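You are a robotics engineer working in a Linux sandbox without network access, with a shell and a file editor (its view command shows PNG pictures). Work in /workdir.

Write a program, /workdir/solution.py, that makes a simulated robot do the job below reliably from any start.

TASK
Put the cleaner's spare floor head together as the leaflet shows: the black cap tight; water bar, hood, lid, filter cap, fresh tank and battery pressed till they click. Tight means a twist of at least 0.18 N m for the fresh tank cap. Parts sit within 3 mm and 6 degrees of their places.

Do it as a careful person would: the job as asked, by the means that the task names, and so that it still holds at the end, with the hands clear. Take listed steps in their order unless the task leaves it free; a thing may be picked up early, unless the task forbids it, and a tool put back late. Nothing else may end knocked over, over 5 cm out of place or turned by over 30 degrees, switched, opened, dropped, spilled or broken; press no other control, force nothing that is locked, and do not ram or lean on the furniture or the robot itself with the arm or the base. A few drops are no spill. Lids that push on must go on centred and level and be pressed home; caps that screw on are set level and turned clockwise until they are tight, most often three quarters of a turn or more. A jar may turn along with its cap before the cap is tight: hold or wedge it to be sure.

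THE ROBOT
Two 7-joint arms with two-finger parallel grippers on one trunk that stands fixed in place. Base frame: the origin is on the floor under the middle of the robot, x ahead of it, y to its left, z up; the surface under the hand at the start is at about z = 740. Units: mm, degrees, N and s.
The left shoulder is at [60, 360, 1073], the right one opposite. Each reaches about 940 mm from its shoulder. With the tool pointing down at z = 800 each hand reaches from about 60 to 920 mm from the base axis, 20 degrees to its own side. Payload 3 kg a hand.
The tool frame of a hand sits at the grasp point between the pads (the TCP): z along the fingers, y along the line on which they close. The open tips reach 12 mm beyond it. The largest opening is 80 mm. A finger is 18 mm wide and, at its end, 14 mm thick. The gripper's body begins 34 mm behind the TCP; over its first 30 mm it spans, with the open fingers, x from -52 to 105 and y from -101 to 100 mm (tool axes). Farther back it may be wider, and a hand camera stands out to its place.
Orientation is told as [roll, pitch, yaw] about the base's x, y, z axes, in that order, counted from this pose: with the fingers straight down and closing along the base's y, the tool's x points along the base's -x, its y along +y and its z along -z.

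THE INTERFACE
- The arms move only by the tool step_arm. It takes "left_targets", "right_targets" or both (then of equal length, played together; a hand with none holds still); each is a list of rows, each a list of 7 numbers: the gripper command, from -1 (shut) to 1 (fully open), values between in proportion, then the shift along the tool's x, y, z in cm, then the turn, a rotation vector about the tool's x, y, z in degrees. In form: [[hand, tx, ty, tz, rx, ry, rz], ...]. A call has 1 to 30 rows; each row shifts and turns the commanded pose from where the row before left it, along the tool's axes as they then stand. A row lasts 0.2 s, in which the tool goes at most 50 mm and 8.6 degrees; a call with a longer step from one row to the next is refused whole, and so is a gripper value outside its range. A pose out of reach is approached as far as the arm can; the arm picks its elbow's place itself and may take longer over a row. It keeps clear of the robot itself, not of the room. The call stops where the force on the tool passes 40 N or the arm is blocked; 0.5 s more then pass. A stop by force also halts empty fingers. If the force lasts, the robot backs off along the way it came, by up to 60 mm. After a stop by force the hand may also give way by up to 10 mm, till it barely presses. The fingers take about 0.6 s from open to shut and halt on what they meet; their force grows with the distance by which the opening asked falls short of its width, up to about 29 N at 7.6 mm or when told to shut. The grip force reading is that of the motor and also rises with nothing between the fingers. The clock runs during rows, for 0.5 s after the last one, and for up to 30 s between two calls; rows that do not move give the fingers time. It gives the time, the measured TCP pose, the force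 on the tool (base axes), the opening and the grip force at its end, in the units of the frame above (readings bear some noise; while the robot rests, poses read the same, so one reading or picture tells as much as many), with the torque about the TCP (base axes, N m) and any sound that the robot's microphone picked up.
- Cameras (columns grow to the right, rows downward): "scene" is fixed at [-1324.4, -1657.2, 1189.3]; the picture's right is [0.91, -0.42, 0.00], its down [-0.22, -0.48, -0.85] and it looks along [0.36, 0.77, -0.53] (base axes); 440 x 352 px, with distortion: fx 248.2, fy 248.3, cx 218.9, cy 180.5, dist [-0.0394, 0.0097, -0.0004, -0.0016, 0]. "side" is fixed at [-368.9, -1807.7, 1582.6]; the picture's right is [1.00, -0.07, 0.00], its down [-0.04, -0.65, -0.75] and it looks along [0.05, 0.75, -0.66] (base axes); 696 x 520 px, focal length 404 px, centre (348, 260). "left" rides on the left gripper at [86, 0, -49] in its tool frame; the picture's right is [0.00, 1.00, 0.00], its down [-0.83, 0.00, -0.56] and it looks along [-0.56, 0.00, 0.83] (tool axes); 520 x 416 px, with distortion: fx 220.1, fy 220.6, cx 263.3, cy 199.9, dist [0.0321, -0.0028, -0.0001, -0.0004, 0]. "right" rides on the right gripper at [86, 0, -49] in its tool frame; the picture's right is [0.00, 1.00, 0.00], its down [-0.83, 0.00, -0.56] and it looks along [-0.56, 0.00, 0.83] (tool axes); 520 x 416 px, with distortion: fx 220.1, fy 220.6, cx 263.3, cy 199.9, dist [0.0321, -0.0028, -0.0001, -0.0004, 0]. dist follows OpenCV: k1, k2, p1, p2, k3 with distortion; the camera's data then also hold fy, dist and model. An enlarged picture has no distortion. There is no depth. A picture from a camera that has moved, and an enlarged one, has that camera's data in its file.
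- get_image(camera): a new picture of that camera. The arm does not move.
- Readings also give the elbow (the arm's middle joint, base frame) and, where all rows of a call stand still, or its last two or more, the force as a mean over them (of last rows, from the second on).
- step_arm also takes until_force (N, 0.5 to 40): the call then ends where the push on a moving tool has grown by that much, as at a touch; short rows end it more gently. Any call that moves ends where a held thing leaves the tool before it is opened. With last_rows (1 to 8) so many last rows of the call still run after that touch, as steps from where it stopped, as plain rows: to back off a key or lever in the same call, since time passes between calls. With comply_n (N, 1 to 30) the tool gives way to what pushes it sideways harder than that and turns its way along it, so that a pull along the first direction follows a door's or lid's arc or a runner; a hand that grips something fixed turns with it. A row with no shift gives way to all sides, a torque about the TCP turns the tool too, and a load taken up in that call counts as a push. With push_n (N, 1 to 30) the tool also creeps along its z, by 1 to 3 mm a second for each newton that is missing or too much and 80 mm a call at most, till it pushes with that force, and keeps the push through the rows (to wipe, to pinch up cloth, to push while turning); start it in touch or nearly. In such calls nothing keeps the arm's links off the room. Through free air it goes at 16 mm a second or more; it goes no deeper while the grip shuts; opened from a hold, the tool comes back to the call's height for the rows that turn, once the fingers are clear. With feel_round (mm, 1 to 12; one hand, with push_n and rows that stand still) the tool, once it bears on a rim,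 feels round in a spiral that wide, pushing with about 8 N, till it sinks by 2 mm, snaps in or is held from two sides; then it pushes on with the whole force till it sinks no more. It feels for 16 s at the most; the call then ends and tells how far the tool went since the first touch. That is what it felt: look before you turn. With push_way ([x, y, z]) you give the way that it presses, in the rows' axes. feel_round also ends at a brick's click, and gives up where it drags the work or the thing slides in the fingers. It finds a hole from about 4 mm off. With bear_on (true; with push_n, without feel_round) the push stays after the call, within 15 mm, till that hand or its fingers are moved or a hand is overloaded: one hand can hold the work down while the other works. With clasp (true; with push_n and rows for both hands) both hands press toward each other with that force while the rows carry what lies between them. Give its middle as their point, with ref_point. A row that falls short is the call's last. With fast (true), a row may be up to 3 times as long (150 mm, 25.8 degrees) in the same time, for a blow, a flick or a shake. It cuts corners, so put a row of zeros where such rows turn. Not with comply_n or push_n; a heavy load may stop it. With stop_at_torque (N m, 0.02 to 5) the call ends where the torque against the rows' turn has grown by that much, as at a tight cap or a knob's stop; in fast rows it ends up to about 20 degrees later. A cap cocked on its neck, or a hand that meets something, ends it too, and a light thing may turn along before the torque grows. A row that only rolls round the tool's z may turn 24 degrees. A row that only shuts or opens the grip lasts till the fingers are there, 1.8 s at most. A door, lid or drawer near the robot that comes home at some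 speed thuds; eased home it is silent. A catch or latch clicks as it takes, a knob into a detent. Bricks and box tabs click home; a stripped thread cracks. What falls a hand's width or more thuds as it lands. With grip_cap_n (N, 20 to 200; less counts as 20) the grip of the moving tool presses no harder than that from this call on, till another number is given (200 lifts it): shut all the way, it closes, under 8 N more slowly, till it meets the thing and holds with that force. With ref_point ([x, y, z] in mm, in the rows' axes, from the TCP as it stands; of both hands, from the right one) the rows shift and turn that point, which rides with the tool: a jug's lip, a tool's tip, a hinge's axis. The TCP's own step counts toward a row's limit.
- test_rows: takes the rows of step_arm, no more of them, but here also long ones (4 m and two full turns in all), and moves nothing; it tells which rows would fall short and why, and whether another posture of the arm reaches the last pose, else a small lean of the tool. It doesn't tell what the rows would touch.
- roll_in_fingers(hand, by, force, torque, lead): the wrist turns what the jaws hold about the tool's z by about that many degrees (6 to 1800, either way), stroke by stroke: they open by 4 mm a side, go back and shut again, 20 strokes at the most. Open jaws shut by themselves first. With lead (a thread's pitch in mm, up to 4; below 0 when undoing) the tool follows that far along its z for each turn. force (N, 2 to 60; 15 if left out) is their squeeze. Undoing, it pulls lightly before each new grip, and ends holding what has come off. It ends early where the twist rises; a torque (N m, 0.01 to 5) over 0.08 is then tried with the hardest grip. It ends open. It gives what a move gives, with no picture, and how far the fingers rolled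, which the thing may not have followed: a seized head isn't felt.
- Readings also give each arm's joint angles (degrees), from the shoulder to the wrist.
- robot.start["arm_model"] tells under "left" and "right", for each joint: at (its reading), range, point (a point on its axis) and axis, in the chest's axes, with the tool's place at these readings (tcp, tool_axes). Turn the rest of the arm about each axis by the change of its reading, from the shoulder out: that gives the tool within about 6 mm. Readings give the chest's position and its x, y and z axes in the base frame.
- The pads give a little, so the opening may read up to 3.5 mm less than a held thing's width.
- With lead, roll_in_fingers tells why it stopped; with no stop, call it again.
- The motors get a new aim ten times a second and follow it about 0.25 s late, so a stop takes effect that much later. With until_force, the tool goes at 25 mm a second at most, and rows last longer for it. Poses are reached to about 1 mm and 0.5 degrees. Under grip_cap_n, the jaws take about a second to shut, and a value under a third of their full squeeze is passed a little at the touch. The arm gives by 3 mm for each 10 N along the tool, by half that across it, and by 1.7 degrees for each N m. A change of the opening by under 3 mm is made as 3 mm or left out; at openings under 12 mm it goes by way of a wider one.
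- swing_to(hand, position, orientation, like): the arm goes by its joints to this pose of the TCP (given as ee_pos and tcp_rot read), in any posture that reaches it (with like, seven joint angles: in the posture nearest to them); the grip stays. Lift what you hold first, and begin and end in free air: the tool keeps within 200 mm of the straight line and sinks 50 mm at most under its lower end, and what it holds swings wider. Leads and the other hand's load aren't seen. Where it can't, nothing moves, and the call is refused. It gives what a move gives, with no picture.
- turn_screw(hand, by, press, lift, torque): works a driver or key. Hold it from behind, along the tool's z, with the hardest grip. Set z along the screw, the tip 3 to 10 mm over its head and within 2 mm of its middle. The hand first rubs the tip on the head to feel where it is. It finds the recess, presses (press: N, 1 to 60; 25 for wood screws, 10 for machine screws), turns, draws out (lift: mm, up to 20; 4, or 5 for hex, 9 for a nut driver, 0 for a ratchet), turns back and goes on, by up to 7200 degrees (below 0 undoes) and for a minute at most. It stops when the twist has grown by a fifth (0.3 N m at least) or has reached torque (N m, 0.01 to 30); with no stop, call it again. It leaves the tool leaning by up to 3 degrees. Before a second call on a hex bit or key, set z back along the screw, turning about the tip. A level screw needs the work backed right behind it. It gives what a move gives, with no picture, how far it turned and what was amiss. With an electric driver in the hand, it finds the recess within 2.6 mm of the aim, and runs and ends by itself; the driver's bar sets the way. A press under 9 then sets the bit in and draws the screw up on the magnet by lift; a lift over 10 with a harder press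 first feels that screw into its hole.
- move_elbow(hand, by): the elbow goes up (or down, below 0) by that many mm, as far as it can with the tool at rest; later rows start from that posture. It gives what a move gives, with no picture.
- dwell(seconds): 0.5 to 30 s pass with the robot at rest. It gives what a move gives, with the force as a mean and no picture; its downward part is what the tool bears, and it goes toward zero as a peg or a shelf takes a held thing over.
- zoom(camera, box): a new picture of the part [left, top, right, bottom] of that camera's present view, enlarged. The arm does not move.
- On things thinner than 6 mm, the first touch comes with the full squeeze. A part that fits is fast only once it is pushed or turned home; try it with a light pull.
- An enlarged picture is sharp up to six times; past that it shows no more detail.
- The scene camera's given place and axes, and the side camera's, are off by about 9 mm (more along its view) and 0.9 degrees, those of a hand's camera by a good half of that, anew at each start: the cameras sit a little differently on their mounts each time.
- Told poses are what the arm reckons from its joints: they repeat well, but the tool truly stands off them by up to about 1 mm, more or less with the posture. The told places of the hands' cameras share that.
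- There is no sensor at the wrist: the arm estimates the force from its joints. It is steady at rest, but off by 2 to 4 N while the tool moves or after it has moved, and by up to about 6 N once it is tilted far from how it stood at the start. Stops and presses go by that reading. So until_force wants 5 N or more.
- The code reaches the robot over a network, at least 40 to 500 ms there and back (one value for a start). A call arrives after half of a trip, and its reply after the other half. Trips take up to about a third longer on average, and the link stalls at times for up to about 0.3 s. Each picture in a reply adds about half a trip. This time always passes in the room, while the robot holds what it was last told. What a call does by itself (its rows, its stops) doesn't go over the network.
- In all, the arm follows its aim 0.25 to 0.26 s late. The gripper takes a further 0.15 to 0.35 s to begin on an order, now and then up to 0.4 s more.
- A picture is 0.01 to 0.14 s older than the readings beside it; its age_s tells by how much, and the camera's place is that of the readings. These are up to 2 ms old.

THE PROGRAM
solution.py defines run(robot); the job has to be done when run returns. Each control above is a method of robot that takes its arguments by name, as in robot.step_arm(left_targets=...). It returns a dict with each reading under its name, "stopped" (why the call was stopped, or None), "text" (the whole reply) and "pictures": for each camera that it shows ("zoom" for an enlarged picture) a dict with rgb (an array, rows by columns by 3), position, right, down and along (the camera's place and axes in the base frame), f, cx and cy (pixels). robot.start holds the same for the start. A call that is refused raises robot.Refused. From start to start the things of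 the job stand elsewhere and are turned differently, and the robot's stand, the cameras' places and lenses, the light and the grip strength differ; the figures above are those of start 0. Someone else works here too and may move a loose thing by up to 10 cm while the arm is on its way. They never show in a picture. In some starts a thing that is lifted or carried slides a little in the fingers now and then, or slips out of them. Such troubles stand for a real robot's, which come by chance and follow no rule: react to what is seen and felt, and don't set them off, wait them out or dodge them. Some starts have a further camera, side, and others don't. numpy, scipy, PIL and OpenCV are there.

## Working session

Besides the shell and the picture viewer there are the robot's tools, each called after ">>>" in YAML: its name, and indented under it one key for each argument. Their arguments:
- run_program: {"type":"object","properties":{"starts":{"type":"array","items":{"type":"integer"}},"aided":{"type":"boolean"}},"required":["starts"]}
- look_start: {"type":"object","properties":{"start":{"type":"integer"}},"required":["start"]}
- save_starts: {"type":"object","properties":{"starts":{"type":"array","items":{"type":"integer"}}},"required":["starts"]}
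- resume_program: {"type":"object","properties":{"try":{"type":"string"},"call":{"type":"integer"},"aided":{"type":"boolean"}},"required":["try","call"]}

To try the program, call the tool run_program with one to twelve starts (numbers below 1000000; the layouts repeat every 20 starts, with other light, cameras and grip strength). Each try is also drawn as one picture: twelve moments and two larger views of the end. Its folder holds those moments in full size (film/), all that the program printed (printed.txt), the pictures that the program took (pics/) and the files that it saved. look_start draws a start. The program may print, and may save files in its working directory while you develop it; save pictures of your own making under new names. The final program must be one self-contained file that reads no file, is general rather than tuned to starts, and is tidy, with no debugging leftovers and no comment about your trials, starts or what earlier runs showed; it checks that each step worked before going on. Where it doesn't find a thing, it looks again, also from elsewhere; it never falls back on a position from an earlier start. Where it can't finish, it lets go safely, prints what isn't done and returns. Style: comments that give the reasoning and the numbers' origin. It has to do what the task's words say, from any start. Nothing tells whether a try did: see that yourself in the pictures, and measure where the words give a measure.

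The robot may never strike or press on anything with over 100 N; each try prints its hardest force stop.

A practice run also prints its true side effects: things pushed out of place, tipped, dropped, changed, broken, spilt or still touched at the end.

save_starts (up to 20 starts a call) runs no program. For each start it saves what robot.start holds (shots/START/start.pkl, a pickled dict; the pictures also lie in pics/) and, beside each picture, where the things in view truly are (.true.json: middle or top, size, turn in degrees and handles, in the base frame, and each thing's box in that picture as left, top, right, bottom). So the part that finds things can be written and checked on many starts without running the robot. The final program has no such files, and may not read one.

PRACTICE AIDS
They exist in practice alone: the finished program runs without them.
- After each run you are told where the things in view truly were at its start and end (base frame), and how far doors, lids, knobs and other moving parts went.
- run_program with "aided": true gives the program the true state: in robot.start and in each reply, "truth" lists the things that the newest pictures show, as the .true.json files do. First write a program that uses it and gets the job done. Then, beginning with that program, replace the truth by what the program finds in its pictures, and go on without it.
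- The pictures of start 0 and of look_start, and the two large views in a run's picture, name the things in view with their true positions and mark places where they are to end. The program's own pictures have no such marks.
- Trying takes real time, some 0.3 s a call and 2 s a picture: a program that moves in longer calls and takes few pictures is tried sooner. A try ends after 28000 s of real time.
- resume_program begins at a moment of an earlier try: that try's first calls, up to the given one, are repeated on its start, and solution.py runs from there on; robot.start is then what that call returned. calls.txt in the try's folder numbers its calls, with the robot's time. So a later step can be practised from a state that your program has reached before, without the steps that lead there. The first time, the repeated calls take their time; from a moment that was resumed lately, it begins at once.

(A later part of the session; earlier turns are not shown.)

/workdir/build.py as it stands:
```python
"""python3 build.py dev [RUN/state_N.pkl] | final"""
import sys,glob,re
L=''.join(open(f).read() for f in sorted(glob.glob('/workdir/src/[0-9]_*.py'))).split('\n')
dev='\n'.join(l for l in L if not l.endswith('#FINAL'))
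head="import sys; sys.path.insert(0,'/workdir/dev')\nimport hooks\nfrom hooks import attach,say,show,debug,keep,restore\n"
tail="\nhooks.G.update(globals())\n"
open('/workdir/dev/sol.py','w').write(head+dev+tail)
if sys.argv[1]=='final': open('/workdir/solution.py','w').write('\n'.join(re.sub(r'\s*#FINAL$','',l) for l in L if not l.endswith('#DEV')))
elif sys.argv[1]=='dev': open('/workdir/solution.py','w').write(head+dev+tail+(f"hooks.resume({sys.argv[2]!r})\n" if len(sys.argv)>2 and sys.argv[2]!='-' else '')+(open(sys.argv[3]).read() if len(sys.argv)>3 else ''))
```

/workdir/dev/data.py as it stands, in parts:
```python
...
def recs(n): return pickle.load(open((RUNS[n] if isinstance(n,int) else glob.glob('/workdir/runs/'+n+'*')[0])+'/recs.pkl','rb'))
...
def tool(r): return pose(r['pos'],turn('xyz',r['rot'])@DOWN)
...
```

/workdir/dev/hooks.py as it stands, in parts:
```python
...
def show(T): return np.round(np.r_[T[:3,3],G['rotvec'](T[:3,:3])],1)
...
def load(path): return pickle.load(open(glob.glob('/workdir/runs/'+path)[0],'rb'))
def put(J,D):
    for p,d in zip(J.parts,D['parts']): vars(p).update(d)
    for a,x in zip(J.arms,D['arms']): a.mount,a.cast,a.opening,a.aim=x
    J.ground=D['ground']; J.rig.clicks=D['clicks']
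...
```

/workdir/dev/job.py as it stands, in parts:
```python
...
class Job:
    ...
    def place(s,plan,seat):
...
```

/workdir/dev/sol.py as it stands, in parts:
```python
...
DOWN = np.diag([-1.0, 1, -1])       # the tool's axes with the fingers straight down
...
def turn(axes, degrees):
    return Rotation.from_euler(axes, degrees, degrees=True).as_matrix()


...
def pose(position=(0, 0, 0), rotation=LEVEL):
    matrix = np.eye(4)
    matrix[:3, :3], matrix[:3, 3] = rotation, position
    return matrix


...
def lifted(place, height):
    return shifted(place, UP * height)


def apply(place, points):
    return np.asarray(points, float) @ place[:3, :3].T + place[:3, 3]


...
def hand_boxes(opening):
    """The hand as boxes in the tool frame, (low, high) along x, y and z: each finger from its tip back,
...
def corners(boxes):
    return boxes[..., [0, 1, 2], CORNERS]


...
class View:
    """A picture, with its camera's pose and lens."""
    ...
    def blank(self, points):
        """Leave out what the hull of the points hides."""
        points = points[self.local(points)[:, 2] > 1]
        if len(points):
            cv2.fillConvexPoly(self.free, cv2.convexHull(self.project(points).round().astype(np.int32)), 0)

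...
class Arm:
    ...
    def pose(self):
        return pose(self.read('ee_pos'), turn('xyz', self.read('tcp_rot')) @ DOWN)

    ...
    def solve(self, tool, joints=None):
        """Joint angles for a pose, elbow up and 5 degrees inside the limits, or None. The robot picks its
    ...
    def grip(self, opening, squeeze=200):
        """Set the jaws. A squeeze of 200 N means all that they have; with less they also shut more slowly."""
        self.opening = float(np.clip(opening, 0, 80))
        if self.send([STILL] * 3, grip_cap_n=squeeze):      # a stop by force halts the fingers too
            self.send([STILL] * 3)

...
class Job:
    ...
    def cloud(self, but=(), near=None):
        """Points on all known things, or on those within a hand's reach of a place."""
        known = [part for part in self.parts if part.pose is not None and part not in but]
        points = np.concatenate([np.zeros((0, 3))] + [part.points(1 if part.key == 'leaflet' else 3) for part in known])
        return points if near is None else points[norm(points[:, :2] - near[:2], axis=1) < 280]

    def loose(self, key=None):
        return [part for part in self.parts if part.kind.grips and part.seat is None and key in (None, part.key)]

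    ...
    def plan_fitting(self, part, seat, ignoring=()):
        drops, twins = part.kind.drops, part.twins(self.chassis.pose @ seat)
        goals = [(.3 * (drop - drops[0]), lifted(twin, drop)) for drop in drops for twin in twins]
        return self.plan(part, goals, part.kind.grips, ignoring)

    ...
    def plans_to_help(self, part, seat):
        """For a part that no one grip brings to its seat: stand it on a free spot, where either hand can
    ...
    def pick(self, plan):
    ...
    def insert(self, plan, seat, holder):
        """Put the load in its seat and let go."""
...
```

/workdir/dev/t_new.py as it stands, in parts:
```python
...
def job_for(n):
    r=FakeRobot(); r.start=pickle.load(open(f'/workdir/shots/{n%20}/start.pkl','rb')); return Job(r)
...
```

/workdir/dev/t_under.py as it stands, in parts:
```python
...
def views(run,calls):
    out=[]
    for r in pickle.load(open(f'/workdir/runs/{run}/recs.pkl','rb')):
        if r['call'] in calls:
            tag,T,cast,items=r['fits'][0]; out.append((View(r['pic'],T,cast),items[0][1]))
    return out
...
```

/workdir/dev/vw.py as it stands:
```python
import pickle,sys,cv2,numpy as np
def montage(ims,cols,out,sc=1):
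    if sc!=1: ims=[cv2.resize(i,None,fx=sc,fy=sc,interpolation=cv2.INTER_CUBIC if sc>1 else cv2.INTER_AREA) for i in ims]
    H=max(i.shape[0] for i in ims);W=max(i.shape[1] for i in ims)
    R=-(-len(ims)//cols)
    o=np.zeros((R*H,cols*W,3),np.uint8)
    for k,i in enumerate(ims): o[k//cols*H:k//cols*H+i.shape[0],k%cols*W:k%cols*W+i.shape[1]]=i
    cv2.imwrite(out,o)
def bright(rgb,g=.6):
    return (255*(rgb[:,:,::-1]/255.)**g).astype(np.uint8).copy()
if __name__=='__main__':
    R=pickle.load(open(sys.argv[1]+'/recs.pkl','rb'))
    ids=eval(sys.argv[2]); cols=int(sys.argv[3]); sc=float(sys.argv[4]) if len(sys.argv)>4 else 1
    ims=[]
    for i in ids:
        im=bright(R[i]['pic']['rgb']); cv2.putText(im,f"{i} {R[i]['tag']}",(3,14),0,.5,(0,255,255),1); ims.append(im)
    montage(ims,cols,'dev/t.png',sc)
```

```bash
cd /workdir && grep -n "step 16" -A95 runs/040_start96/moves.txt | cut -c1-200 | grep -v "w80.0 g0.[01]   $" | head -90; python3 - <<'EOF'
import json,glob,pickle,numpy as np
for d in sorted(glob.glob('/workdir/shots/*')):
    seen={}
    for f in glob.glob(d+'/pics/*.true.json'):
        T=json.load(open(f)); T=T if isinstance(T,list) else T.get('things',T)
        for t in T:
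            if 'fresh-water' in t['name']: seen=t
    print(d.split('/')[-1], seen and (seen.get('middle'), seen.get('turn',seen.get('turned'))),end=' | ')
D=pickle.load(open(glob.glob('/workdir/shots/*/start.pkl')[0],'rb'))
print(); print(D['arm_model']['left']['range'],D['arm_model']['right']['range'],D['arm_model']['left']['at'])
EOF
grep -n "def hand_boxes" -A42 src/2_shapes.py
```

```text
473:[step 16 at call 404, 929 s]
474-cap left cost 2.9 pick [623.5 263.8 765.3   0.1   0.2 -29.5] place [496.8 139.  870.9  -0.2  -0.2 -65.9] room 9.3 7.7
475-   #405 770s step r [400.8, -500.5, 1078.7] [0.0, 0.1, 0.2] F[1.4, 0.0, -0.5] T[0.01, 0.25, 0.03] w79.8 g0.1   
477- seen [ 2.1  1.4  0.1 -1.1 -0.4  0.9] 0.72 0.61 [0.35 0.69]
478-   #408 775s step l [624.8, 265.1, 820.2] [0.0, -0.7, -28.8] F[1.6, -0.6, 0.6] T[0.08, 0.35, 0.04] w56.0 g0.2   
479-   #409 778s step l [625.1, 265.2, 765.3] [0.1, -0.7, -28.8] F[0.7, -0.7, -0.2] T[0.14, -0.02, 0.04] w56.0 g0.0 {'until_force': 8}  
480-   #410 780s step l [625.0, 265.3, 765.1] [0.0, -0.7, -28.8] F[0.6, -0.7, -0.3] T[0.13, -0.02, 0.04] w41.2 g30.0 {'grip_cap_n': 200}  
481-   #411 781s step l [624.8, 265.6, 795.3] [0.1, -0.7, -28.7] F[0.5, 0.6, -0.4] T[0.17, 0.02, 0.01] w41.2 g30.0   
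482-   #412 783s step l [625.5, 265.5, 851.8] [0.0, -0.7, -28.7] F[2.0, -2.5, 0.8] T[0.39, 0.36, -0.13] w41.2 g30.0   
483-TROUBLE injected drop cap [625.5 265.5 851.8  44.4 173.7  -0.3]
484-   #413 787s step l [583.6, 224.8, 851.5] [0.1, -0.8, -28.7] F[1.4, -0.2, 1.9] T[0.21, 0.01, -0.18] w0.0 g20.2   
485-TROUBLE cap it slipped from the fingers
486-   #414 788s step l [583.6, 224.9, 856.4] [0.1, -0.8, -28.7] F[1.0, 0.3, 0.5] T[0.2, 0.05, -0.17] w0.0 g20.5   
487-   #415 789s step l [583.7, 224.9, 856.6] [0.1, -0.8, -28.7] F[1.0, 0.2, 0.5] T[0.21, 0.05, -0.17] w49.2 g0.0 {'grip_cap_n': 200}  
488-   #416 791s step l [583.4, 224.9, 901.3] [0.1, -0.8, -28.7] F[3.6, -0.2, -0.6] T[0.12, 0.26, -0.2] w49.2 g0.1   
492- again cap 0.18 [600.1 146.9 782.2  87.1  -4.   -3.9]
497-   #431 812s step l [401.1, 499.3, 1080.8] [0.3, 0.1, 0.0] F[2.7, -0.8, 0.5] T[0.13, 0.14, -0.04] w80.0 g0.2   
498-   #432 815s step r [499.8, -199.8, 1029.7] [0.1, 23.7, 0.2] F[-0.2, -1.2, -0.9] T[-0.04, 0.05, -0.01] w79.8 g0.1   
499-   #434 817s step r [708.6, -200.0, 1029.6] [-0.1, 24.2, 0.2] F[-1.1, -1.6, -1.7] T[-0.14, 0.01, -0.01] w79.8 g0.0   
500-found cap:0.33
501-cap left cost 3.2 pick [590.7 307.5 763.4   0.4   0.4 -89.9] place [496.8 139.  870.9  -0.2  -0.2 -65.9] room 7.3 7.7
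502-   #436 825s step r [399.4, -499.0, 1079.7] [0.2, 0.0, 0.1] F[1.2, 1.4, 1.0] T[-0.12, 0.21, 0.03] w79.8 g0.1   
504- flips 0.46 0.19 [(-1, np.float64(0.47), np.float64(0.21))]
505- seen [ 0.6 -1.2 -0.1 -0.2 -0.5 -0.3] 0.46 0.19 [0.28 0.27]
506-   #439 831s step l [590.7, 305.6, 818.7] [0.0, 0.0, -89.9] F[1.0, -3.2, -1.4] T[0.42, 0.13, -0.02] w56.0 g0.1   
507-   #440 834s step l [590.8, 305.8, 763.7] [-0.1, 0.0, -90.4] F[3.0, 0.0, -1.1] T[0.12, 0.24, -0.08] w56.0 g0.1 {'until_force': 8}  
508-   #441 836s step l [590.6, 305.8, 763.5] [-0.1, 0.0, -90.4] F[2.8, 0.2, -0.7] T[0.1, 0.22, -0.07] w45.0 g29.8 {'grip_cap_n': 200}  
509-   #442 837s step l [590.6, 305.8, 763.5] [-0.1, 0.0, -90.4] F[2.8, 0.2, -0.8] T[0.09, 0.23, -0.06] w56.0 g0.0 {'grip_cap_n': 200}  
510-   #443 839s step l [590.8, 306.4, 823.5] [-0.1, 0.0, -90.4] F[1.8, -0.7, 1.4] T[0.04, 0.35, -0.09] w56.0 g0.1   
514- again cap 0.17 [ 587.   308.8  769.2 -154.2   78.    -7.9]
520-   #459 864s step r [499.1, -199.2, 1029.8] [0.0, 24.1, 0.1] F[-0.5, -1.5, -1.3] T[0.09, 0.13, -0.01] w79.8 g0.0   
521-   #461 866s step r [708.8, -200.4, 1029.8] [0.0, 24.1, 0.1] F[0.5, -0.3, -2.4] T[-0.03, 0.11, -0.14] w79.8 g0.0   
522-found cap:0.33
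523-TROUBLE cap the jaws did not close on it
524-cap left cost 3.3 pick [591.2 308.3 763.1   0.3   1.  -29.8] place [496.8 139.  870.9  -0.2  -0.2 -65.9] room 6.9 7.7
525-   #463 874s step r [398.8, -499.5, 1080.9] [-0.2, 0.1, 0.0] F[0.2, 0.5, -1.6] T[-0.12, 0.08, 0.11] w79.8 g0.1   
527- flips 0.46 0.24 [(-1, np.float64(0.44), np.float64(0.25))]
528- seen [ 0.6 -0.8  0.2  0.  -0.4  0.3] 0.46 0.24 [0.29 0.22]
529-   #466 879s step l [592.2, 307.9, 818.5] [-0.1, 0.6, -29.7] F[2.4, 0.7, -0.4] T[-0.11, 0.21, -0.05] w56.0 g0.0   
530-   #467 882s step l [591.7, 307.9, 763.9] [-0.1, 0.6, -29.7] F[2.4, -0.8, 1.4] T[0.14, 0.27, 0.24] w56.0 g0.0 {'until_force': 8}  
531-   #468 884s step l [591.7, 307.9, 763.8] [-0.1, 0.6, -29.8] F[2.5, -0.8, 1.4] T[0.14, 0.27, 0.24] w43.8 g29.5 {'grip_cap_n': 200}  
532-   #469 885s step l [591.2, 307.9, 792.9] [-0.1, 0.6, -29.8] F[3.5, -1.0, -0.4] T[0.14, 0.29, 0.0] w43.5 g29.5   
533-   #470 888s step l [496.2, 138.3, 896.4] [0.0, -0.4, -65.8] F[2.0, -0.2, 0.4] T[0.19, 0.12, -0.1] w43.5 g29.8   
534- held [-5.1  0.3 -0.4 -0.4 -3.  -0.1] 0.51 wide [-5.5 -0.1 -3.6] 0.52
535- seat [-0.3 -0.2  0.5] 0.55
536- holder [0.  0.2 0.1] 0.66
537-   #472 890s step l [494.4, 144.0, 897.2] [-0.4, 3.3, -65.8] F[2.5, -1.5, 1.1] T[0.22, 0.23, -0.22] w43.5 g30.1   
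538- held [ 0.   0.2 -0.  -0.4 -1.4 -0.1] 0.51 wide [ 1.5 -1.1 -2.6] 0.49
539- seat [ 0.2  0.5 -0.1] 0.57
540- holder [-0.1  0.2  0.1] 0.6
541-   #474 892s step l [494.8, 143.7, 887.7] [-0.8, 4.5, -65.8] F[2.5, -1.9, -0.5] T[0.35, 0.35, -0.15] w43.5 g29.8   
542-   #475 894s step l [494.2, 143.9, 882.2] [-0.8, 5.0, -65.8] F[1.4, -1.2, -0.3] T[0.31, 0.27, -0.08] w43.5 g29.5   
543-   #476 895s step l [494.0, 143.8, 871.5] [-0.9, 4.8, -65.8] F[3.9, -1.1, -0.8] T[0.24, 0.51, 0.08] w41.2 g29.9 {'until_force': 8}  
544- short -0.2 off [-0.1 -0.1] drop 6.0
545-   #477 897s step l [494.0, 143.8, 871.5] [-0.9, 4.8, -65.8] F[3.9, -1.1, -0.5] T[0.24, 0.51, 0.08] w49.2 g0.1 {'grip_cap_n': 200}  
546-   #478 898s step l [493.8, 143.6, 916.5] [-0.9, 4.8, -65.8] F[1.0, -0.7, -0.9] T[0.0, 0.13, -0.12] w49.2 g0.0   
548- check [ 0.2 -0.5  3.9 -0.2  0.9 -0.2] 0.46 free [-1.5 -0.6  5.5 -5.4  2.5 -0.1] 0.51
550- check [-0.2 -0.7  4.3 -0.3  1.   0.2] 0.34 free [-4.3 -3.2 15.6  0.2 -0.2 -1.3] 0.64
551-TROUBLE cap it does not sit in its place
552-cap left cost 2.8 pick [494.3 143.2 880.   -0.1  -0.2 -82.3] place [497.1 138.5 870.4   0.1  -0.  -66. ] room 10 7.7
554- flips 0.82 0.46 [(-1, np.float64(0.66), np.float64(0.36))]
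555- seen [-0.3 -0.1  0.9 -0.2 -0.6 -0.1] 0.82 0.46 [0.43 0.53]
556-   #485 910s step l [494.4, 144.1, 936.0] [0.1, -0.8, -82.4] F[1.0, -0.2, 0.5] T[0.08, 0.2, -0.03] w56.0 g0.0   
557-   #486 914s step l [494.2, 143.4, 880.8] [0.1, -0.8, -82.4] F[0.9, -1.1, 0.8] T[0.35, 0.18, -0.02] w56.0 g0.0 {'until_force': 8}  
558-   #487 915s step l [494.1, 143.5, 880.9] [0.1, -0.8, -82.4] F[1.0, -1.0, 0.8] T[0.34, 0.18, -0.01] w41.2 g30.0 {'grip_cap_n': 200}  
559-   #488 917s step l [494.3, 143.3, 911.0] [0.0, -0.7, -82.4] F[1.4, 0.7, -0.1] T[0.01, 0.05, 0.07] w40.8 g30.3   
560-   #489 918s step l [497.7, 138.2, 896.1] [0.0, 0.1, -66.3] F[2.3, 0.6, -0.2] T[0.02, 0.28, -0.02] w40.8 g29.8   
561- held [ 0.1 -0.  -0.1  0.5  2.8 -0. ] 0.63 wide [ 0.3 -0.4  3.7] 0.6
562- seat [-0.3  0.2  0.9] 0.54
563- holder [-0.   0.2  0.1] 0.64
564-   #491 920s step l [496.7, 137.7, 887.3] [0.4, -2.7, -66.3] F[2.1, -0.2, -0.8] T[0.0, 0.31, 0.02] w40.8 g29.9   
565-   #492 922s step l [496.5, 138.9, 882.3] [0.4, -2.7, -66.3] F[2.8, -1.3, -0.3] T[0.2, 0.31, -0.11] w40.8 g30.0   
566-   #493 923s step l [497.9, 138.3, 882.5] [0.4, -2.7, -66.3] F[2.1, -1.1, -1.5] T[0.16, 0.21, -0.14] w40.8 g30.1   
567-   #494 925s step l [496.8, 138.7, 882.4] [0.4, -2.7, -66.3] F[2.7, -0.6, -1.3] T[0.17, 0.22, -0.13] w40.8 g30.0   
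568-   #495 926s step l [496.8, 138.5, 881.3] [0.4, -2.7, -66.3] F[2.0, -1.0, -0.6] T[0.18, 0.07, -0.13] w40.8 g30.0 {'until_force': 8} STOP stopped in row 3 (left hand): the force on the tool changed
0 {} | 1 {} | 10 {} | 11 {} | 12 {} | 13 {} | 14 {} | 15 {} | 16 {} | 17 {} | 18 {} | 19 {} | 2 {} | 3 {} | 4 {} | 5 {} | 6 {} | 7 {} | 8 {} | 9 {} | 
[[-164.0, 164.0], [-99.0, 99.0], [-164.0, 164.0], [6.0, 174.0], [-164.0, 164.0], [-33.0, 179.0], [-209.0, 119.0]] [[-164.0, 164.0], [-99.0, 99.0], [-164.0, 164.0], [6.0, 174.0], [-164.0, 164.0], [-33.0, 179.0], [-209.0, 119.0]] [5.53, -10.63, 5.55, 130.47, 1.18, 60.18, 10.39]
189:def hand_boxes(opening):
190-    """The hand as boxes in the tool frame, (low, high) along x, y and z: each finger from its tip back,
191-    the body, its plug, the camera and the wrist. From the task's figures and the fingers' own outline."""
192-    finger = [(-8.8, 8.8, 0, 14.3, -6.5, 12), (-9.5, 9.5, 7.5, 19, -12, -6.5),
193-              (-10, 10, 10, 22, -17, -12), (-10.5, 10.5, 12.5, 25, -34, -17)]
194-    half = opening / 2
195-    boxes = [(x0, x1, y0 + half, y1 + half, z0, z1) for x0, x1, y0, y1, z0, z1 in finger]
196-    boxes += [(x0, x1, -y1, -y0, z0, z1) for x0, x1, y0, y1, z0, z1 in boxes]
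197-    boxes += [(-23, 23, -102, 102, -55, -34), (-31, 31, -102, 102, -110, -55), (-52, -29, -18, 18, -83, -45),
198-              (23, 115, -16, 16, -90, -45), (-55, 55, -55, 55, -260, -100)]
199-    return np.array(boxes, float).reshape(-1, 3, 2)
200-
201-
202-def corners(boxes):
203-    return boxes[..., [0, 1, 2], CORNERS]
204-
205-
206-def gap_to_points(tool, opening, points, enough=10):
207-    """How near the hand comes to the points (below 0: how far they reach into it), up to enough."""
208-    boxes, gap = hand_boxes(opening), enough
209-    lowest = apply(tool, corners(boxes))[..., 2].min()
210-    local = apply(inv(tool), points[points[:, 2] > lowest - enough])
211-    local = local[((local > boxes[:, :, 0].min(0) - enough) & (local < boxes[:, :, 1].max(0) + enough)).all(1)]
212-    for bounds in boxes:
213-        near = local[(local[:, 2] > bounds[2, 0] - enough) & (local[:, 2] < bounds[2, 1] + enough)]
214-        if len(near):
215-            out = np.maximum(bounds[:, 0] - near, near - bounds[:, 1])
216-            gap = min(gap, np.where(out.max(1) > 0, norm(np.maximum(out, 0), axis=1), out.max(1)).min())
217-    return gap
218-
219-
220-def clearance(tool, opening, points, floor=TABLE + TRAY):
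221-    """The hand's least distance from the points and the floor, here and on its way straight up."""
222-    gap = apply(tool, corners(hand_boxes(opening)))[..., 2].min() - floor
223-    for height in (0, 30, 70):
224-        if gap > 0:
225-            gap = min(gap, gap_to_points(lifted(tool, height), opening, points))
226-    return gap
227-
228-
229-def hands_pass(*hands):
230-    """Whether two hands, each a (pose, opening), stay 6 mm apart, also as either draws back from the other."""
231-    lattice = np.stack(np.meshgrid(*[np.linspace(0, 1, 7)] * 3), -1).reshape(-1, 1, 3)
```

```bash
cd /workdir && cat dev/ov.py | head -20; ls runs/040_start96/ov_* | wc -l; python3 - <<'EOF'
import pickle,numpy as np
np.set_printoptions(suppress=True,precision=1)
L=pickle.load(open('/workdir/runs/040_start96/recs.pkl','rb'))
for k,r in enumerate(L):
    if 404<r['call']<500:
        t=[x for x in (r['truth'] or []) if x['name']=='fresh tank cap']
        print(k,r['call'],r['zoom'],[f[0] for f in r.get('fits',[])],t and {a:b for a,b in t[0].items() if a not in('name','box','boxes')})
EOF
```

```text
import sys,glob,cv2; sys.path.insert(0,'/workdir/dev')
from vw import montage
d=glob.glob('/workdir/runs/'+sys.argv[1]+'*')[0]; F=sorted(glob.glob(d+'/**/ov_*.jpg',recursive=True)); N=len(F)
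montage([cv2.imread(F[i]) for i in eval(sys.argv[2])],int(sys.argv[3]) if len(sys.argv)>3 else 3,'/workdir/dev/t.png',float(sys.argv[4]) if len(sys.argv)>4 else 1)
217
80 407 True ['pick cap'] []
81 418 False ['again'] []
82 420 False ['again'] []
83 422 False [] []
84 424 False ['survey'] []
85 426 False ['survey'] []
86 428 False ['survey'] []
87 430 False ['survey'] []
88 433 False ['survey'] []
89 435 False ['survey'] []
90 438 True ['pick cap'] []
91 445 False ['again'] []
92 447 False ['again'] []
93 449 False [] []
94 451 False ['survey'] []
95 453 False ['survey'] []
96 455 False ['survey'] []
97 457 False ['survey'] []
98 460 False ['survey'] []
99 462 False ['survey'] []
100 465 True ['pick cap'] []
101 471 True ['hover cap', 'assembly'] []
102 473 True ['hover cap', 'assembly'] []
103 480 True ['assembly', 'check cap'] []
104 482 True ['assembly', 'check cap'] []
105 484 True ['pick cap'] []
106 490 True ['hover cap', 'assembly'] []
107 497 True ['hover cap', 'assembly'] []
```

```bash
cd /workdir && python3 - <<'EOF'
import pickle,numpy as np,cv2,sys
sys.path.insert(0,'dev')
from vw import montage
L=pickle.load(open('/workdir/runs/040_start96/recs.pkl','rb'))
ims=[(255*(L[k]['pic']['rgb'][:,:,::-1]/255.)**.6).astype(np.uint8) for k in (80,90,100,101,104,105)]
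montage(ims,3,'/workdir/dev/t.png',1)
EOF
```

```text
(no output)
```

View /workdir/dev/t.png

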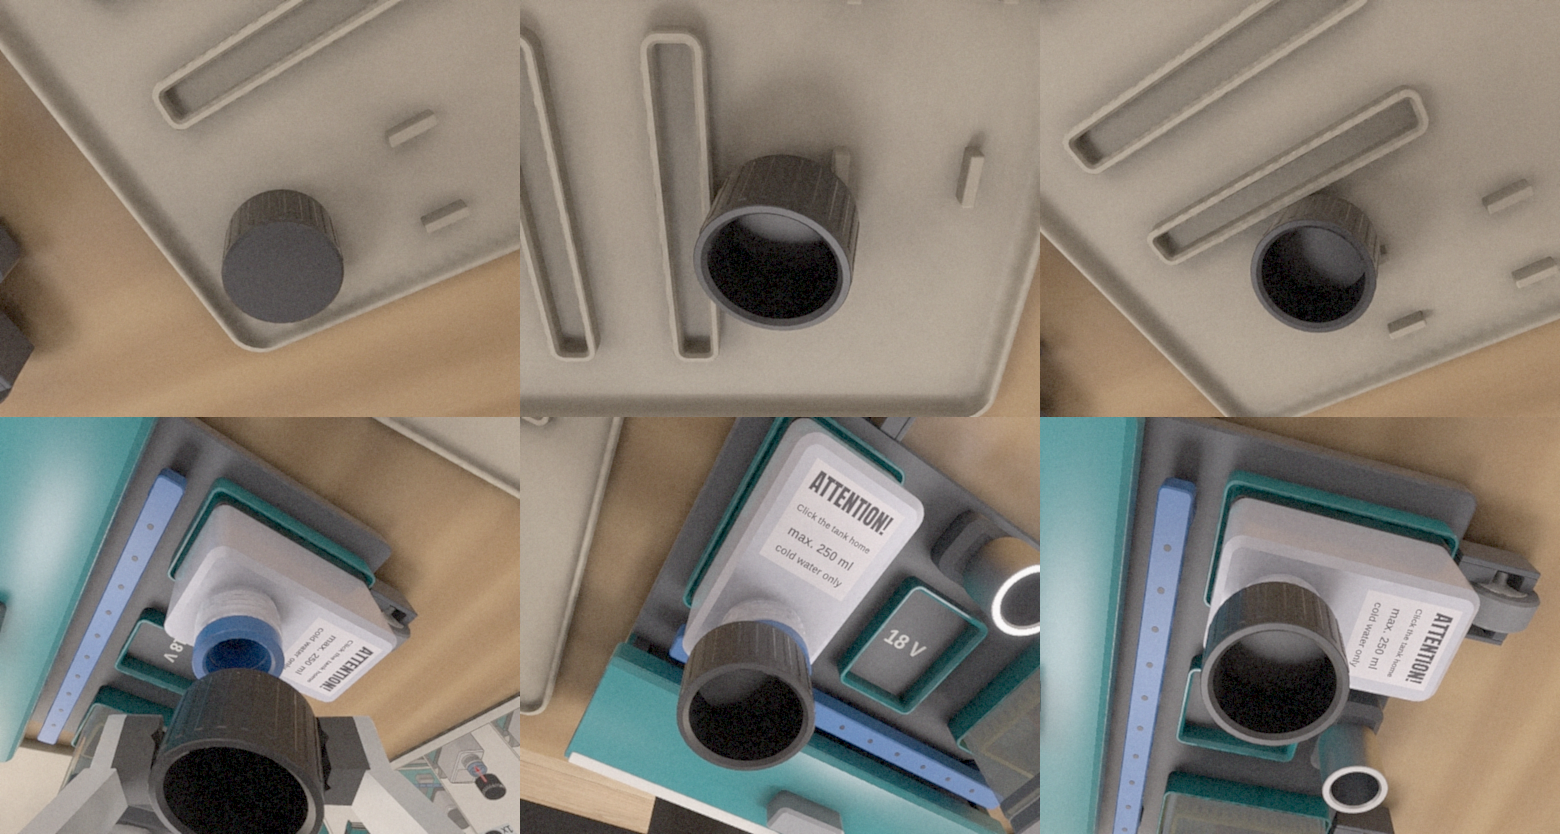

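```bash
cd /workdir && ls shots/0 shots/0/pics; head -c 600 shots/0/pics/000_scene.true.json; echo; cat dev/t_new.py; grep -l "fresh" runs/*/moves.txt | while read f; do n=$(grep -c "^fresh .* cost" $f); echo -n "$(basename $(dirname $f)):$n "; done
```

```text
shots/0:
pics
start.pkl

shots/0/pics:
000_left.json
000_left.png
000_left.true.json
000_right.json
000_right.png
000_right.true.json
000_scene.json
000_scene.png
000_scene.true.json
000_side.json
000_side.png
000_side.true.json
{"time_s": 0.0, "things": [{"name": "floor head chassis", "centre": [528.0, 106.0, 778.0], "size": [272.0, 260.0, 76.0], "yaw": -97.0, "tilt": 0, "foot_top_z": [740.0, 816.0], "box": [303, 80, 344, 90]}, {"name": "rear wheel", "centre": [673.0, 427.0, 766.0], "size": [30.0, 44.0, 44.0], "yaw": -90.0, "tilt": 2, "foot_top_z": [743.0, 789.0]}, {"name": "short roller", "centre": [431.0, 359.0, 767.0], "size": [124.0, 46.0, 46.0], "yaw": -90.0, "tilt": 3, "foot_top_z": [743.0, 791.0], "box": [292, 78, 303, 84]}, {"name": "lint comb", "centre": [569.0, 359.0, 758.0], "size": [100.0, 8.0, 28.0], "ya
import sys,time,pickle,glob; sys.path.insert(0,'/workdir/dev')
from sol import *
import hooks
SEG,DD=pickle.load(open('/workdir/dev/cal_finger.pkl','rb')); GT=pickle.load(open('/workdir/dev/gt.pkl','rb'))
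class FakeRobot: pass
def job_for(n):
    r=FakeRobot(); r.start=pickle.load(open(f'/workdir/shots/{n%20}/start.pkl','rb')); return Job(r)
def views_of(n):
    V=[]
    for r in pickle.load(open(glob.glob(f'/workdir/runs/00[89]_start{n}')[0]+'/recs.pkl','rb')):
        if r['tag'][0]=='s':
            tool=pose(r['pos'],turn('xyz',r['rot'])@DOWN); v=View(r['pic'],tool@MOUNT@DD[n,r['hand']])
            for b in hand_boxes(80)[:9]+[-1,1]: v.blank(apply(tool,np.clip(corners(b),[-99,-75,-45],[99,75,99])))
            v.cast=v.colour_cast(); V.append(v)
    return V
if __name__=='__main__':
  OUT={}
  for n in eval(sys.argv[1]):
    J=job_for(n); V=views_of(n); J.survey=lambda offset=0:V; t=time.time(); hooks.S['rb']=None
    import io,contextlib
    with contextlib.redirect_stdout(io.StringIO()): J.begin()
    t1=time.time()-t; out=[]
    for p in J.parts:
        e=min([distance(G,p.pose) for g,G in GT[n] if g=={'filter_cap':'vent'}.get(p.key,p.key)]+[99])
        if (4<e and p.key!='leaflet') or p.score<.16: out.append(f'{p.key} e{e:.0f} s{p.score:.2f}')
    OUT[n]=[p.pose for p in J.parts]; t=time.time()
    for key,place,inside in STEPS:
        seat=pose(place); P=[x for x in (J.plan_fitting(p,seat) for p in J.loose(key)) if x]
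        if not P: out.append('NOPLAN '+key); p=J.loose(key)[0]
        else:
            pl=min(P,key=lambda x:x.cost); p=pl.part
            if pl.cost>11: out.append(f'{key}:{pl.arm.name[0]}{pl.cost:.0f}')
        p.seat=seat; p.pose=J.chassis.pose@seat
    print(n,f'{t1:.0f}s {time.time()-t:.0f}s',*out,sep=' | ',flush=True)
  pickle.dump(OUT,open(f'/workdir/dev/found_{n}.pkl','wb'))
012_start18:0 013_start18:1 020_start20:0 020_start38:0 021_start20:3 025_start22:0 025_start24:3 025_start25:1 025_start31:0 025_start33:1 025_start39:1 026_start22:1 026_start30:3 026_start31:2 026_start32:1 026_start33:0 026_start34:1 028_start33:1 031_start41:1 031_start43:1 031_start46:1 031_start47:1 031_start48:1 031_start49:1 034_start58:1 034_start64:3 034_start65:1 034_start67:1 034_start71:2 036_start80:0 036_start89:1 036_start90:3 036_start92:1 036_start93:1 036_start94:1 037_start80:4 039_start92:0 039_start93:0 039_start94:0 040_start112:1 040_start95:12 040_start96:1 040_start97:10 040_start98:1 040_start99:2 
```

```bash
cd /workdir && python3 - <<'EOF'
import json,glob,pickle,numpy as np
GT=pickle.load(open('/workdir/dev/gt.pkl','rb'))
np.set_printoptions(suppress=True,precision=1)
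for n in sorted(GT):
    o=[f"{g}@{G[:3,3].round()} z{G[:3,2].round(1)}" for g,G in GT[n] if G[2,2]<.7 and g not in('wheel','roller','leaflet')]
    print(n,o)
EOF
for r in 021_start20 025_start24 026_start30 026_start31 034_start64 034_start71 036_start90 037_start80; do echo $r; grep "^fresh .* cost" runs/$r/moves.txt | cut -c1-150; done
```

```text
100 []
101 []
102 []
103 []
104 []
105 []
106 []
107 []
108 []
109 []
111 []
113 []
115 []
116 []
117 []
119 []
021_start20
fresh left cost 20.1 pick [ 590.3 -202.7  775.8   -0.3   -0.  -168.1] place [602.1 465.2 776.7  -0.    0.  -60. ] room 5.0 10
fresh left cost 23.0 pick [605.4 460.7 773.2  23.6  40.8 -56.8] place [ 667.8 -256.8  831.2  -23.5  -40.7  -56.8] room 10 10
fresh right cost 4.4 pick [ 649.3 -273.3  808.1   -0.1    0.3   30.1] place [573.  192.9 826.    0.1   0.4 172.5] room 10 10
025_start24
fresh right cost 18.0 pick [ 748.6 -174.1  773.1    0.2   -0.2  114. ] place [ 582.  -140.4  776.7   -0.     0.    -0. ] room 10 10
fresh right cost 18.9 pick [ 615.  -191.9  773.9   35.2   35.2  -85. ] place [647.2  66.8 831.2  46.7 -27.  112.7] room 10 10
fresh left cost 3.2 pick [664.9  82.6 804.5  -0.1   0.2  30.3] place [496.7 184.7 826.5  -0.    0.1  -2.7] room 10 10
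026_start30
fresh right cost 18.8 pick [718.2 -88.6 771.5  -0.4   0.4  93. ] place [ 550.3 -227.2  776.7   -0.    -0.    60. ] room 5.5 10
fresh right cost 18.9 pick [ 552.4 -223.4  773.1  -23.4   40.7   56.7] place [ 687.  -159.2  831.2   35.2  -35.2   84.9] room 10 10
fresh right cost 4.2 pick [ 710.5 -154.6  805.     0.    -0.4    0.2] place [473.5 193.6 826.7  -0.1   0.    6.4] room 10 10
026_start31
fresh right cost 19.6 pick [ 615.9 -237.   775.2   34.4   35.3  -83.6] place [650.2 171.8 831.2  46.7 -27.  112.7] room 10 10
fresh left cost 2.8 pick [ 668.1  186.8  804.8    0.1    0.  -150.2] place [353.7 185.5 826.9  -0.2   0.1 -86.7] room 10 10
034_start64
fresh right cost 18.0 pick [ 749.  -175.1  773.4   -0.1    0.1  113.9] place [ 585.  -146.4  776.7   -0.     0.    -0. ] room 10 10
fresh right cost 18.8 pick [ 617.  -197.9  774.2   35.3   35.3  -84.9] place [647.2  42.8 831.2  46.7 -27.  112.7] room 10 10
fresh left cost 3.3 pick [665.4  58.6 803.9  -0.    0.1  30. ] place [497.  184.7 827.1   0.   -0.3  -3. ] room 10 10
034_start71
fresh right cost 19.7 pick [ 615.8 -237.2  775.6   34.8   35.6  -83.5] place [653.2 168.8 831.2  46.7 -27.  112.7] room 10 10
fresh left cost 2.8 pick [ 671.3  183.7  803.9    0.2    0.  -150.1] place [353.9 184.4 827.4  -0.3   0.1 -86.6] room 10 10
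036_start90
fresh right cost 18.7 pick [718.2 -88.7 771.3  -0.4   0.4  92.6] place [ 550.3 -230.2  776.7   -0.    -0.    60. ] room 5.8 10
fresh right cost 18.9 pick [ 552.6 -226.7  772.6  -23.6   40.9   56.7] place [ 675.  -159.2  831.2   35.2  -35.2   84.9] room 8.4 10
fresh right cost 4.1 pick [ 698.5 -154.2  805.    -0.    -0.3   -0.2] place [472.7 193.  826.3   0.   -0.3   6.3] room 10 10
037_start80
fresh left cost 20.1 pick [ 589.9 -202.1  776.8   -0.3   -0.  -168.1] place [608.1 462.2 776.7  -0.    0.  -60. ] room 5.0 10
fresh left cost 21.0 pick [610.1 458.8 773.5  23.6  40.8 -56.8] place [ 660.8 -127.   831.2  -11.8  -43.9  -28.4] room 10 10
fresh right cost 4.5 pick [ 645.9 -148.9  830.1   -0.1    0.3   59.8] place [570.4 193.3 826.1   0.2  -0.3 173.2] room 10 10
fresh right cost 4.5 pick [ 642.4 -153.8  808.5   -0.     0.    67.1] place [570.4 193.3 826.1   0.2  -0.3 173.2] room 10 10
```

```bash
cd /workdir && cat > dev/t_lie.py <<'EOF'
"""offline: plan the chain of moves for a lying fresh tank"""
import sys; sys.path.insert(0,'/workdir/dev')
from t_new import *
import re
RUNS=['034_start64','034_start71','036_start90','037_start80','040_start95','040_start97']
def setup(run):
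    n=int(run.split('start')[1]); J=job_for(n); D=hooks.load(run+'/state_14.pkl'); hooks.put(J,D); J.rig.now.update(D['now'])
    J.ground=np.array([0,0,0.]); D0=hooks.load({'037':'036_start80'}.get(run[:3],run)+'/state_1.pkl')
    J0=job_for(n); hooks.put(J0,D0); J.ground=J0.cloud()[::20]
    V=[]
    for r in pickle.load(open(f'/workdir/runs/{run}/recs.pkl','rb')):
        if r['call']>D['n'] and not r['zoom'] and len(V)<6:
            a=J.arms[r['hand']=='right']; tool=pose(r['pos'],turn('xyz',r['rot'])@DOWN); v=View(r['pic'],tool@a.mount,a.cast)
            for b in hand_boxes(80)[:9]+[-1,1]: v.blank(apply(tool,np.clip(corners(b),[-99,-75,-45],[99,75,99])))
            V.append(v)
    J.survey=lambda offset=0:V
    return J
def q(arm,t):
    j=arm.solve(t); return None if j is None else j.round().astype(int)
if __name__=='__main__':
  for run in RUNS:
    J=setup(run); part=J.loose('fresh')[0]; seat=pose((-92,32,22)); print(run,show(part.pose))
    for k in range(4):
        t=time.time(); p=J.plan_fitting(part,seat); last=bool(p)
        p=p or next((x for x in J.plans_to_help(part,seat) if x),None)
        if not p: print('  none'); break
        print(f'  {time.time()-t:.0f}s',p.part.key,p.arm.name,round(p.cost,1),p.pick[:3,3].round(),p.pick[:3,2].round(1),q(p.arm,p.pick),'->',p.place[:3,3].round(),p.place[:3,2].round(1),q(p.arm,p.place),'HO' if p.onward else '',flush=True)
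        if last: break
        p=p.onward or p; p.part.pose=lifted(p.place@inv(p.grip.tool),-3)
EOF
python3 build.py dev - && timeout 550 python3 dev/t_lie.py
```

```text
034_start64 [ 713.8 -182.   767.2 -113.8  -24.2 -114.4]
  10s fresh right 18.0 [ 749. -175.  773.] [ 0. -0. -1.] [ 12  52   4  84  -5  44 -96] -> [ 582. -150.  777.] [ 0. -0. -1.] [ 17  32   4 123  -6  25   2] 
  4s fresh right 22.2 [ 631. -185.  772.] [-0.3  0.6 -0.7] [  2  45   6 102  46  59  39] -> [417. 468. 831.] [ 0.   0.7 -0.7] [ 61  81  13  37  22  24 -49] 
  0s fresh left 2.4 [440. 472. 806.] [ 0. -0. -1.] [-26  11   8 156  -6  13 -12] -> [497. 185. 827.] [ 0.  0. -1.] [ 13  15   8 143  -6  22  23] 
034_start71 [ 590.6 -151.6  771.7   70.5  -68.6   70.2]
  4s fresh right 19.3 [ 616. -237.  776.] [-0.   0.7 -0.7] [ -8  38  11 116  60  46  39] -> [ 729. -150.  831.] [ 0.   0.7 -0.7] [   0   46   12   93   52   49 -120] 
  0s fresh right 4.0 [ 752. -146.  806.] [ 0. -0. -1.] [14 51  4 82 -5 48 20] -> [354. 184. 827.] [-0. -0. -1.] [ 57  32   5 112  -4  36 -29] 
036_start90 [ 744.8 -169.6  766.2  -67.7  -71.   -67.3]
  10s fresh right 18.8 [718. -89. 771.] [ 0. -0. -1.] [ 22  52   0  84  -1  44 -69] -> [ 571. -235.  777.] [-0. -0. -1.] [ 14  28   0 130  -1  22 -18] 
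  4s fresh right 21.4 [ 575. -233.  772.] [-0.6 -0.4 -0.7] [ 18  50   0  89 -11  86 -10] -> [374. 457. 831.] [-0.4  0.6 -0.7] [ 61  83   8  29  40  50 -81] 
  0s fresh left 2.5 [392. 472. 806.] [-0.  0. -1.] [-24   6   5 164  -3  10  13] -> [473. 193. 826.] [ 0.  0. -1.] [ 16  12   5 148  -4  20  31] 
037_start80 [ 665.3 -162.7  770.5    9.2  -89.5    9.5]
  11s fresh left 20.1 [ 590. -202.  777.] [-0. -0. -1.] [  44   65    5   60   -5   56 -119] -> [534. 459. 777.] [ 0.  0. -1.] [-17  24   4 139  -6  17 -56] 
  4s fresh left 16.8 [537. 456. 772.] [-0.5  0.5 -0.7] [ -8  37   7 114 -40  68 -20] -> [499. 494. 831.] [ 0.6 -0.4 -0.7] [ -22   13    0  146  105   36 -151] 
  0s fresh left 2.5 [491. 472. 806.] [ 0.  0. -1.] [ -20   16    5  147   -4   17 -132] -> [570. 193. 826.] [-0.  0. -1.] [ 12  22   5 130  -5  28  15] 
040_start95 [ 695.5 -182.   766.1 -119.7  -12.  -122.6]
  9s fresh right 17.4 [ 731. -183.  773.] [-0.  0. -1.] [ 12  49   4  90  -4  41 -84] -> [ 586. -225.  778.] [ 0.  0. -1.] [ 11  30   3 128  -5  21 -84] 
  4s fresh right 18.7 [ 630. -184.  774.] [-0.7 -0.1 -0.7] [13 62  4 65  0 97  5] -> [ 571. -207.  831.] [ 0.4  0.6 -0.7] [   4   21   10  134  103   29 -145] 
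  0s fresh right 4.6 [ 593. -215.  806.] [ 0.  0. -1.] [  11   27    4  126   -4   27 -132] -> [513. 260. 826.] [-0.  0. -1.] [  51   58    4   65   -4   57 -124] 
040_start97 [ 577.3 -167.6  770.1  -16.5  -89.   -15.9]
  12s fresh left 17.5 [ 492. -160.  776.] [ 0. -0. -1.] [46 46  4 95 -5 38 33] -> [354. 518. 777.] [ 0. -0. -1.] [-32  12   3 165  -1   3 -48] 
  4s fresh left 16.9 [350. 519. 772.] [ 0.7 -0.2 -0.7] [-24  16 -16 161 115  47   8] -> [394. 549. 831.] [ 0.7 -0.  -0.7] [  -4    5  -29  159  133   34 -161] 
  0s fresh left 2.5 [398. 526. 806.] [-0. -0. -1.] [ -32    9    5  159   -3   12 -114] -> [484. 236. 827.] [ 0.  0. -1.] [ 11  12   5 148  -3  20  13] 
```

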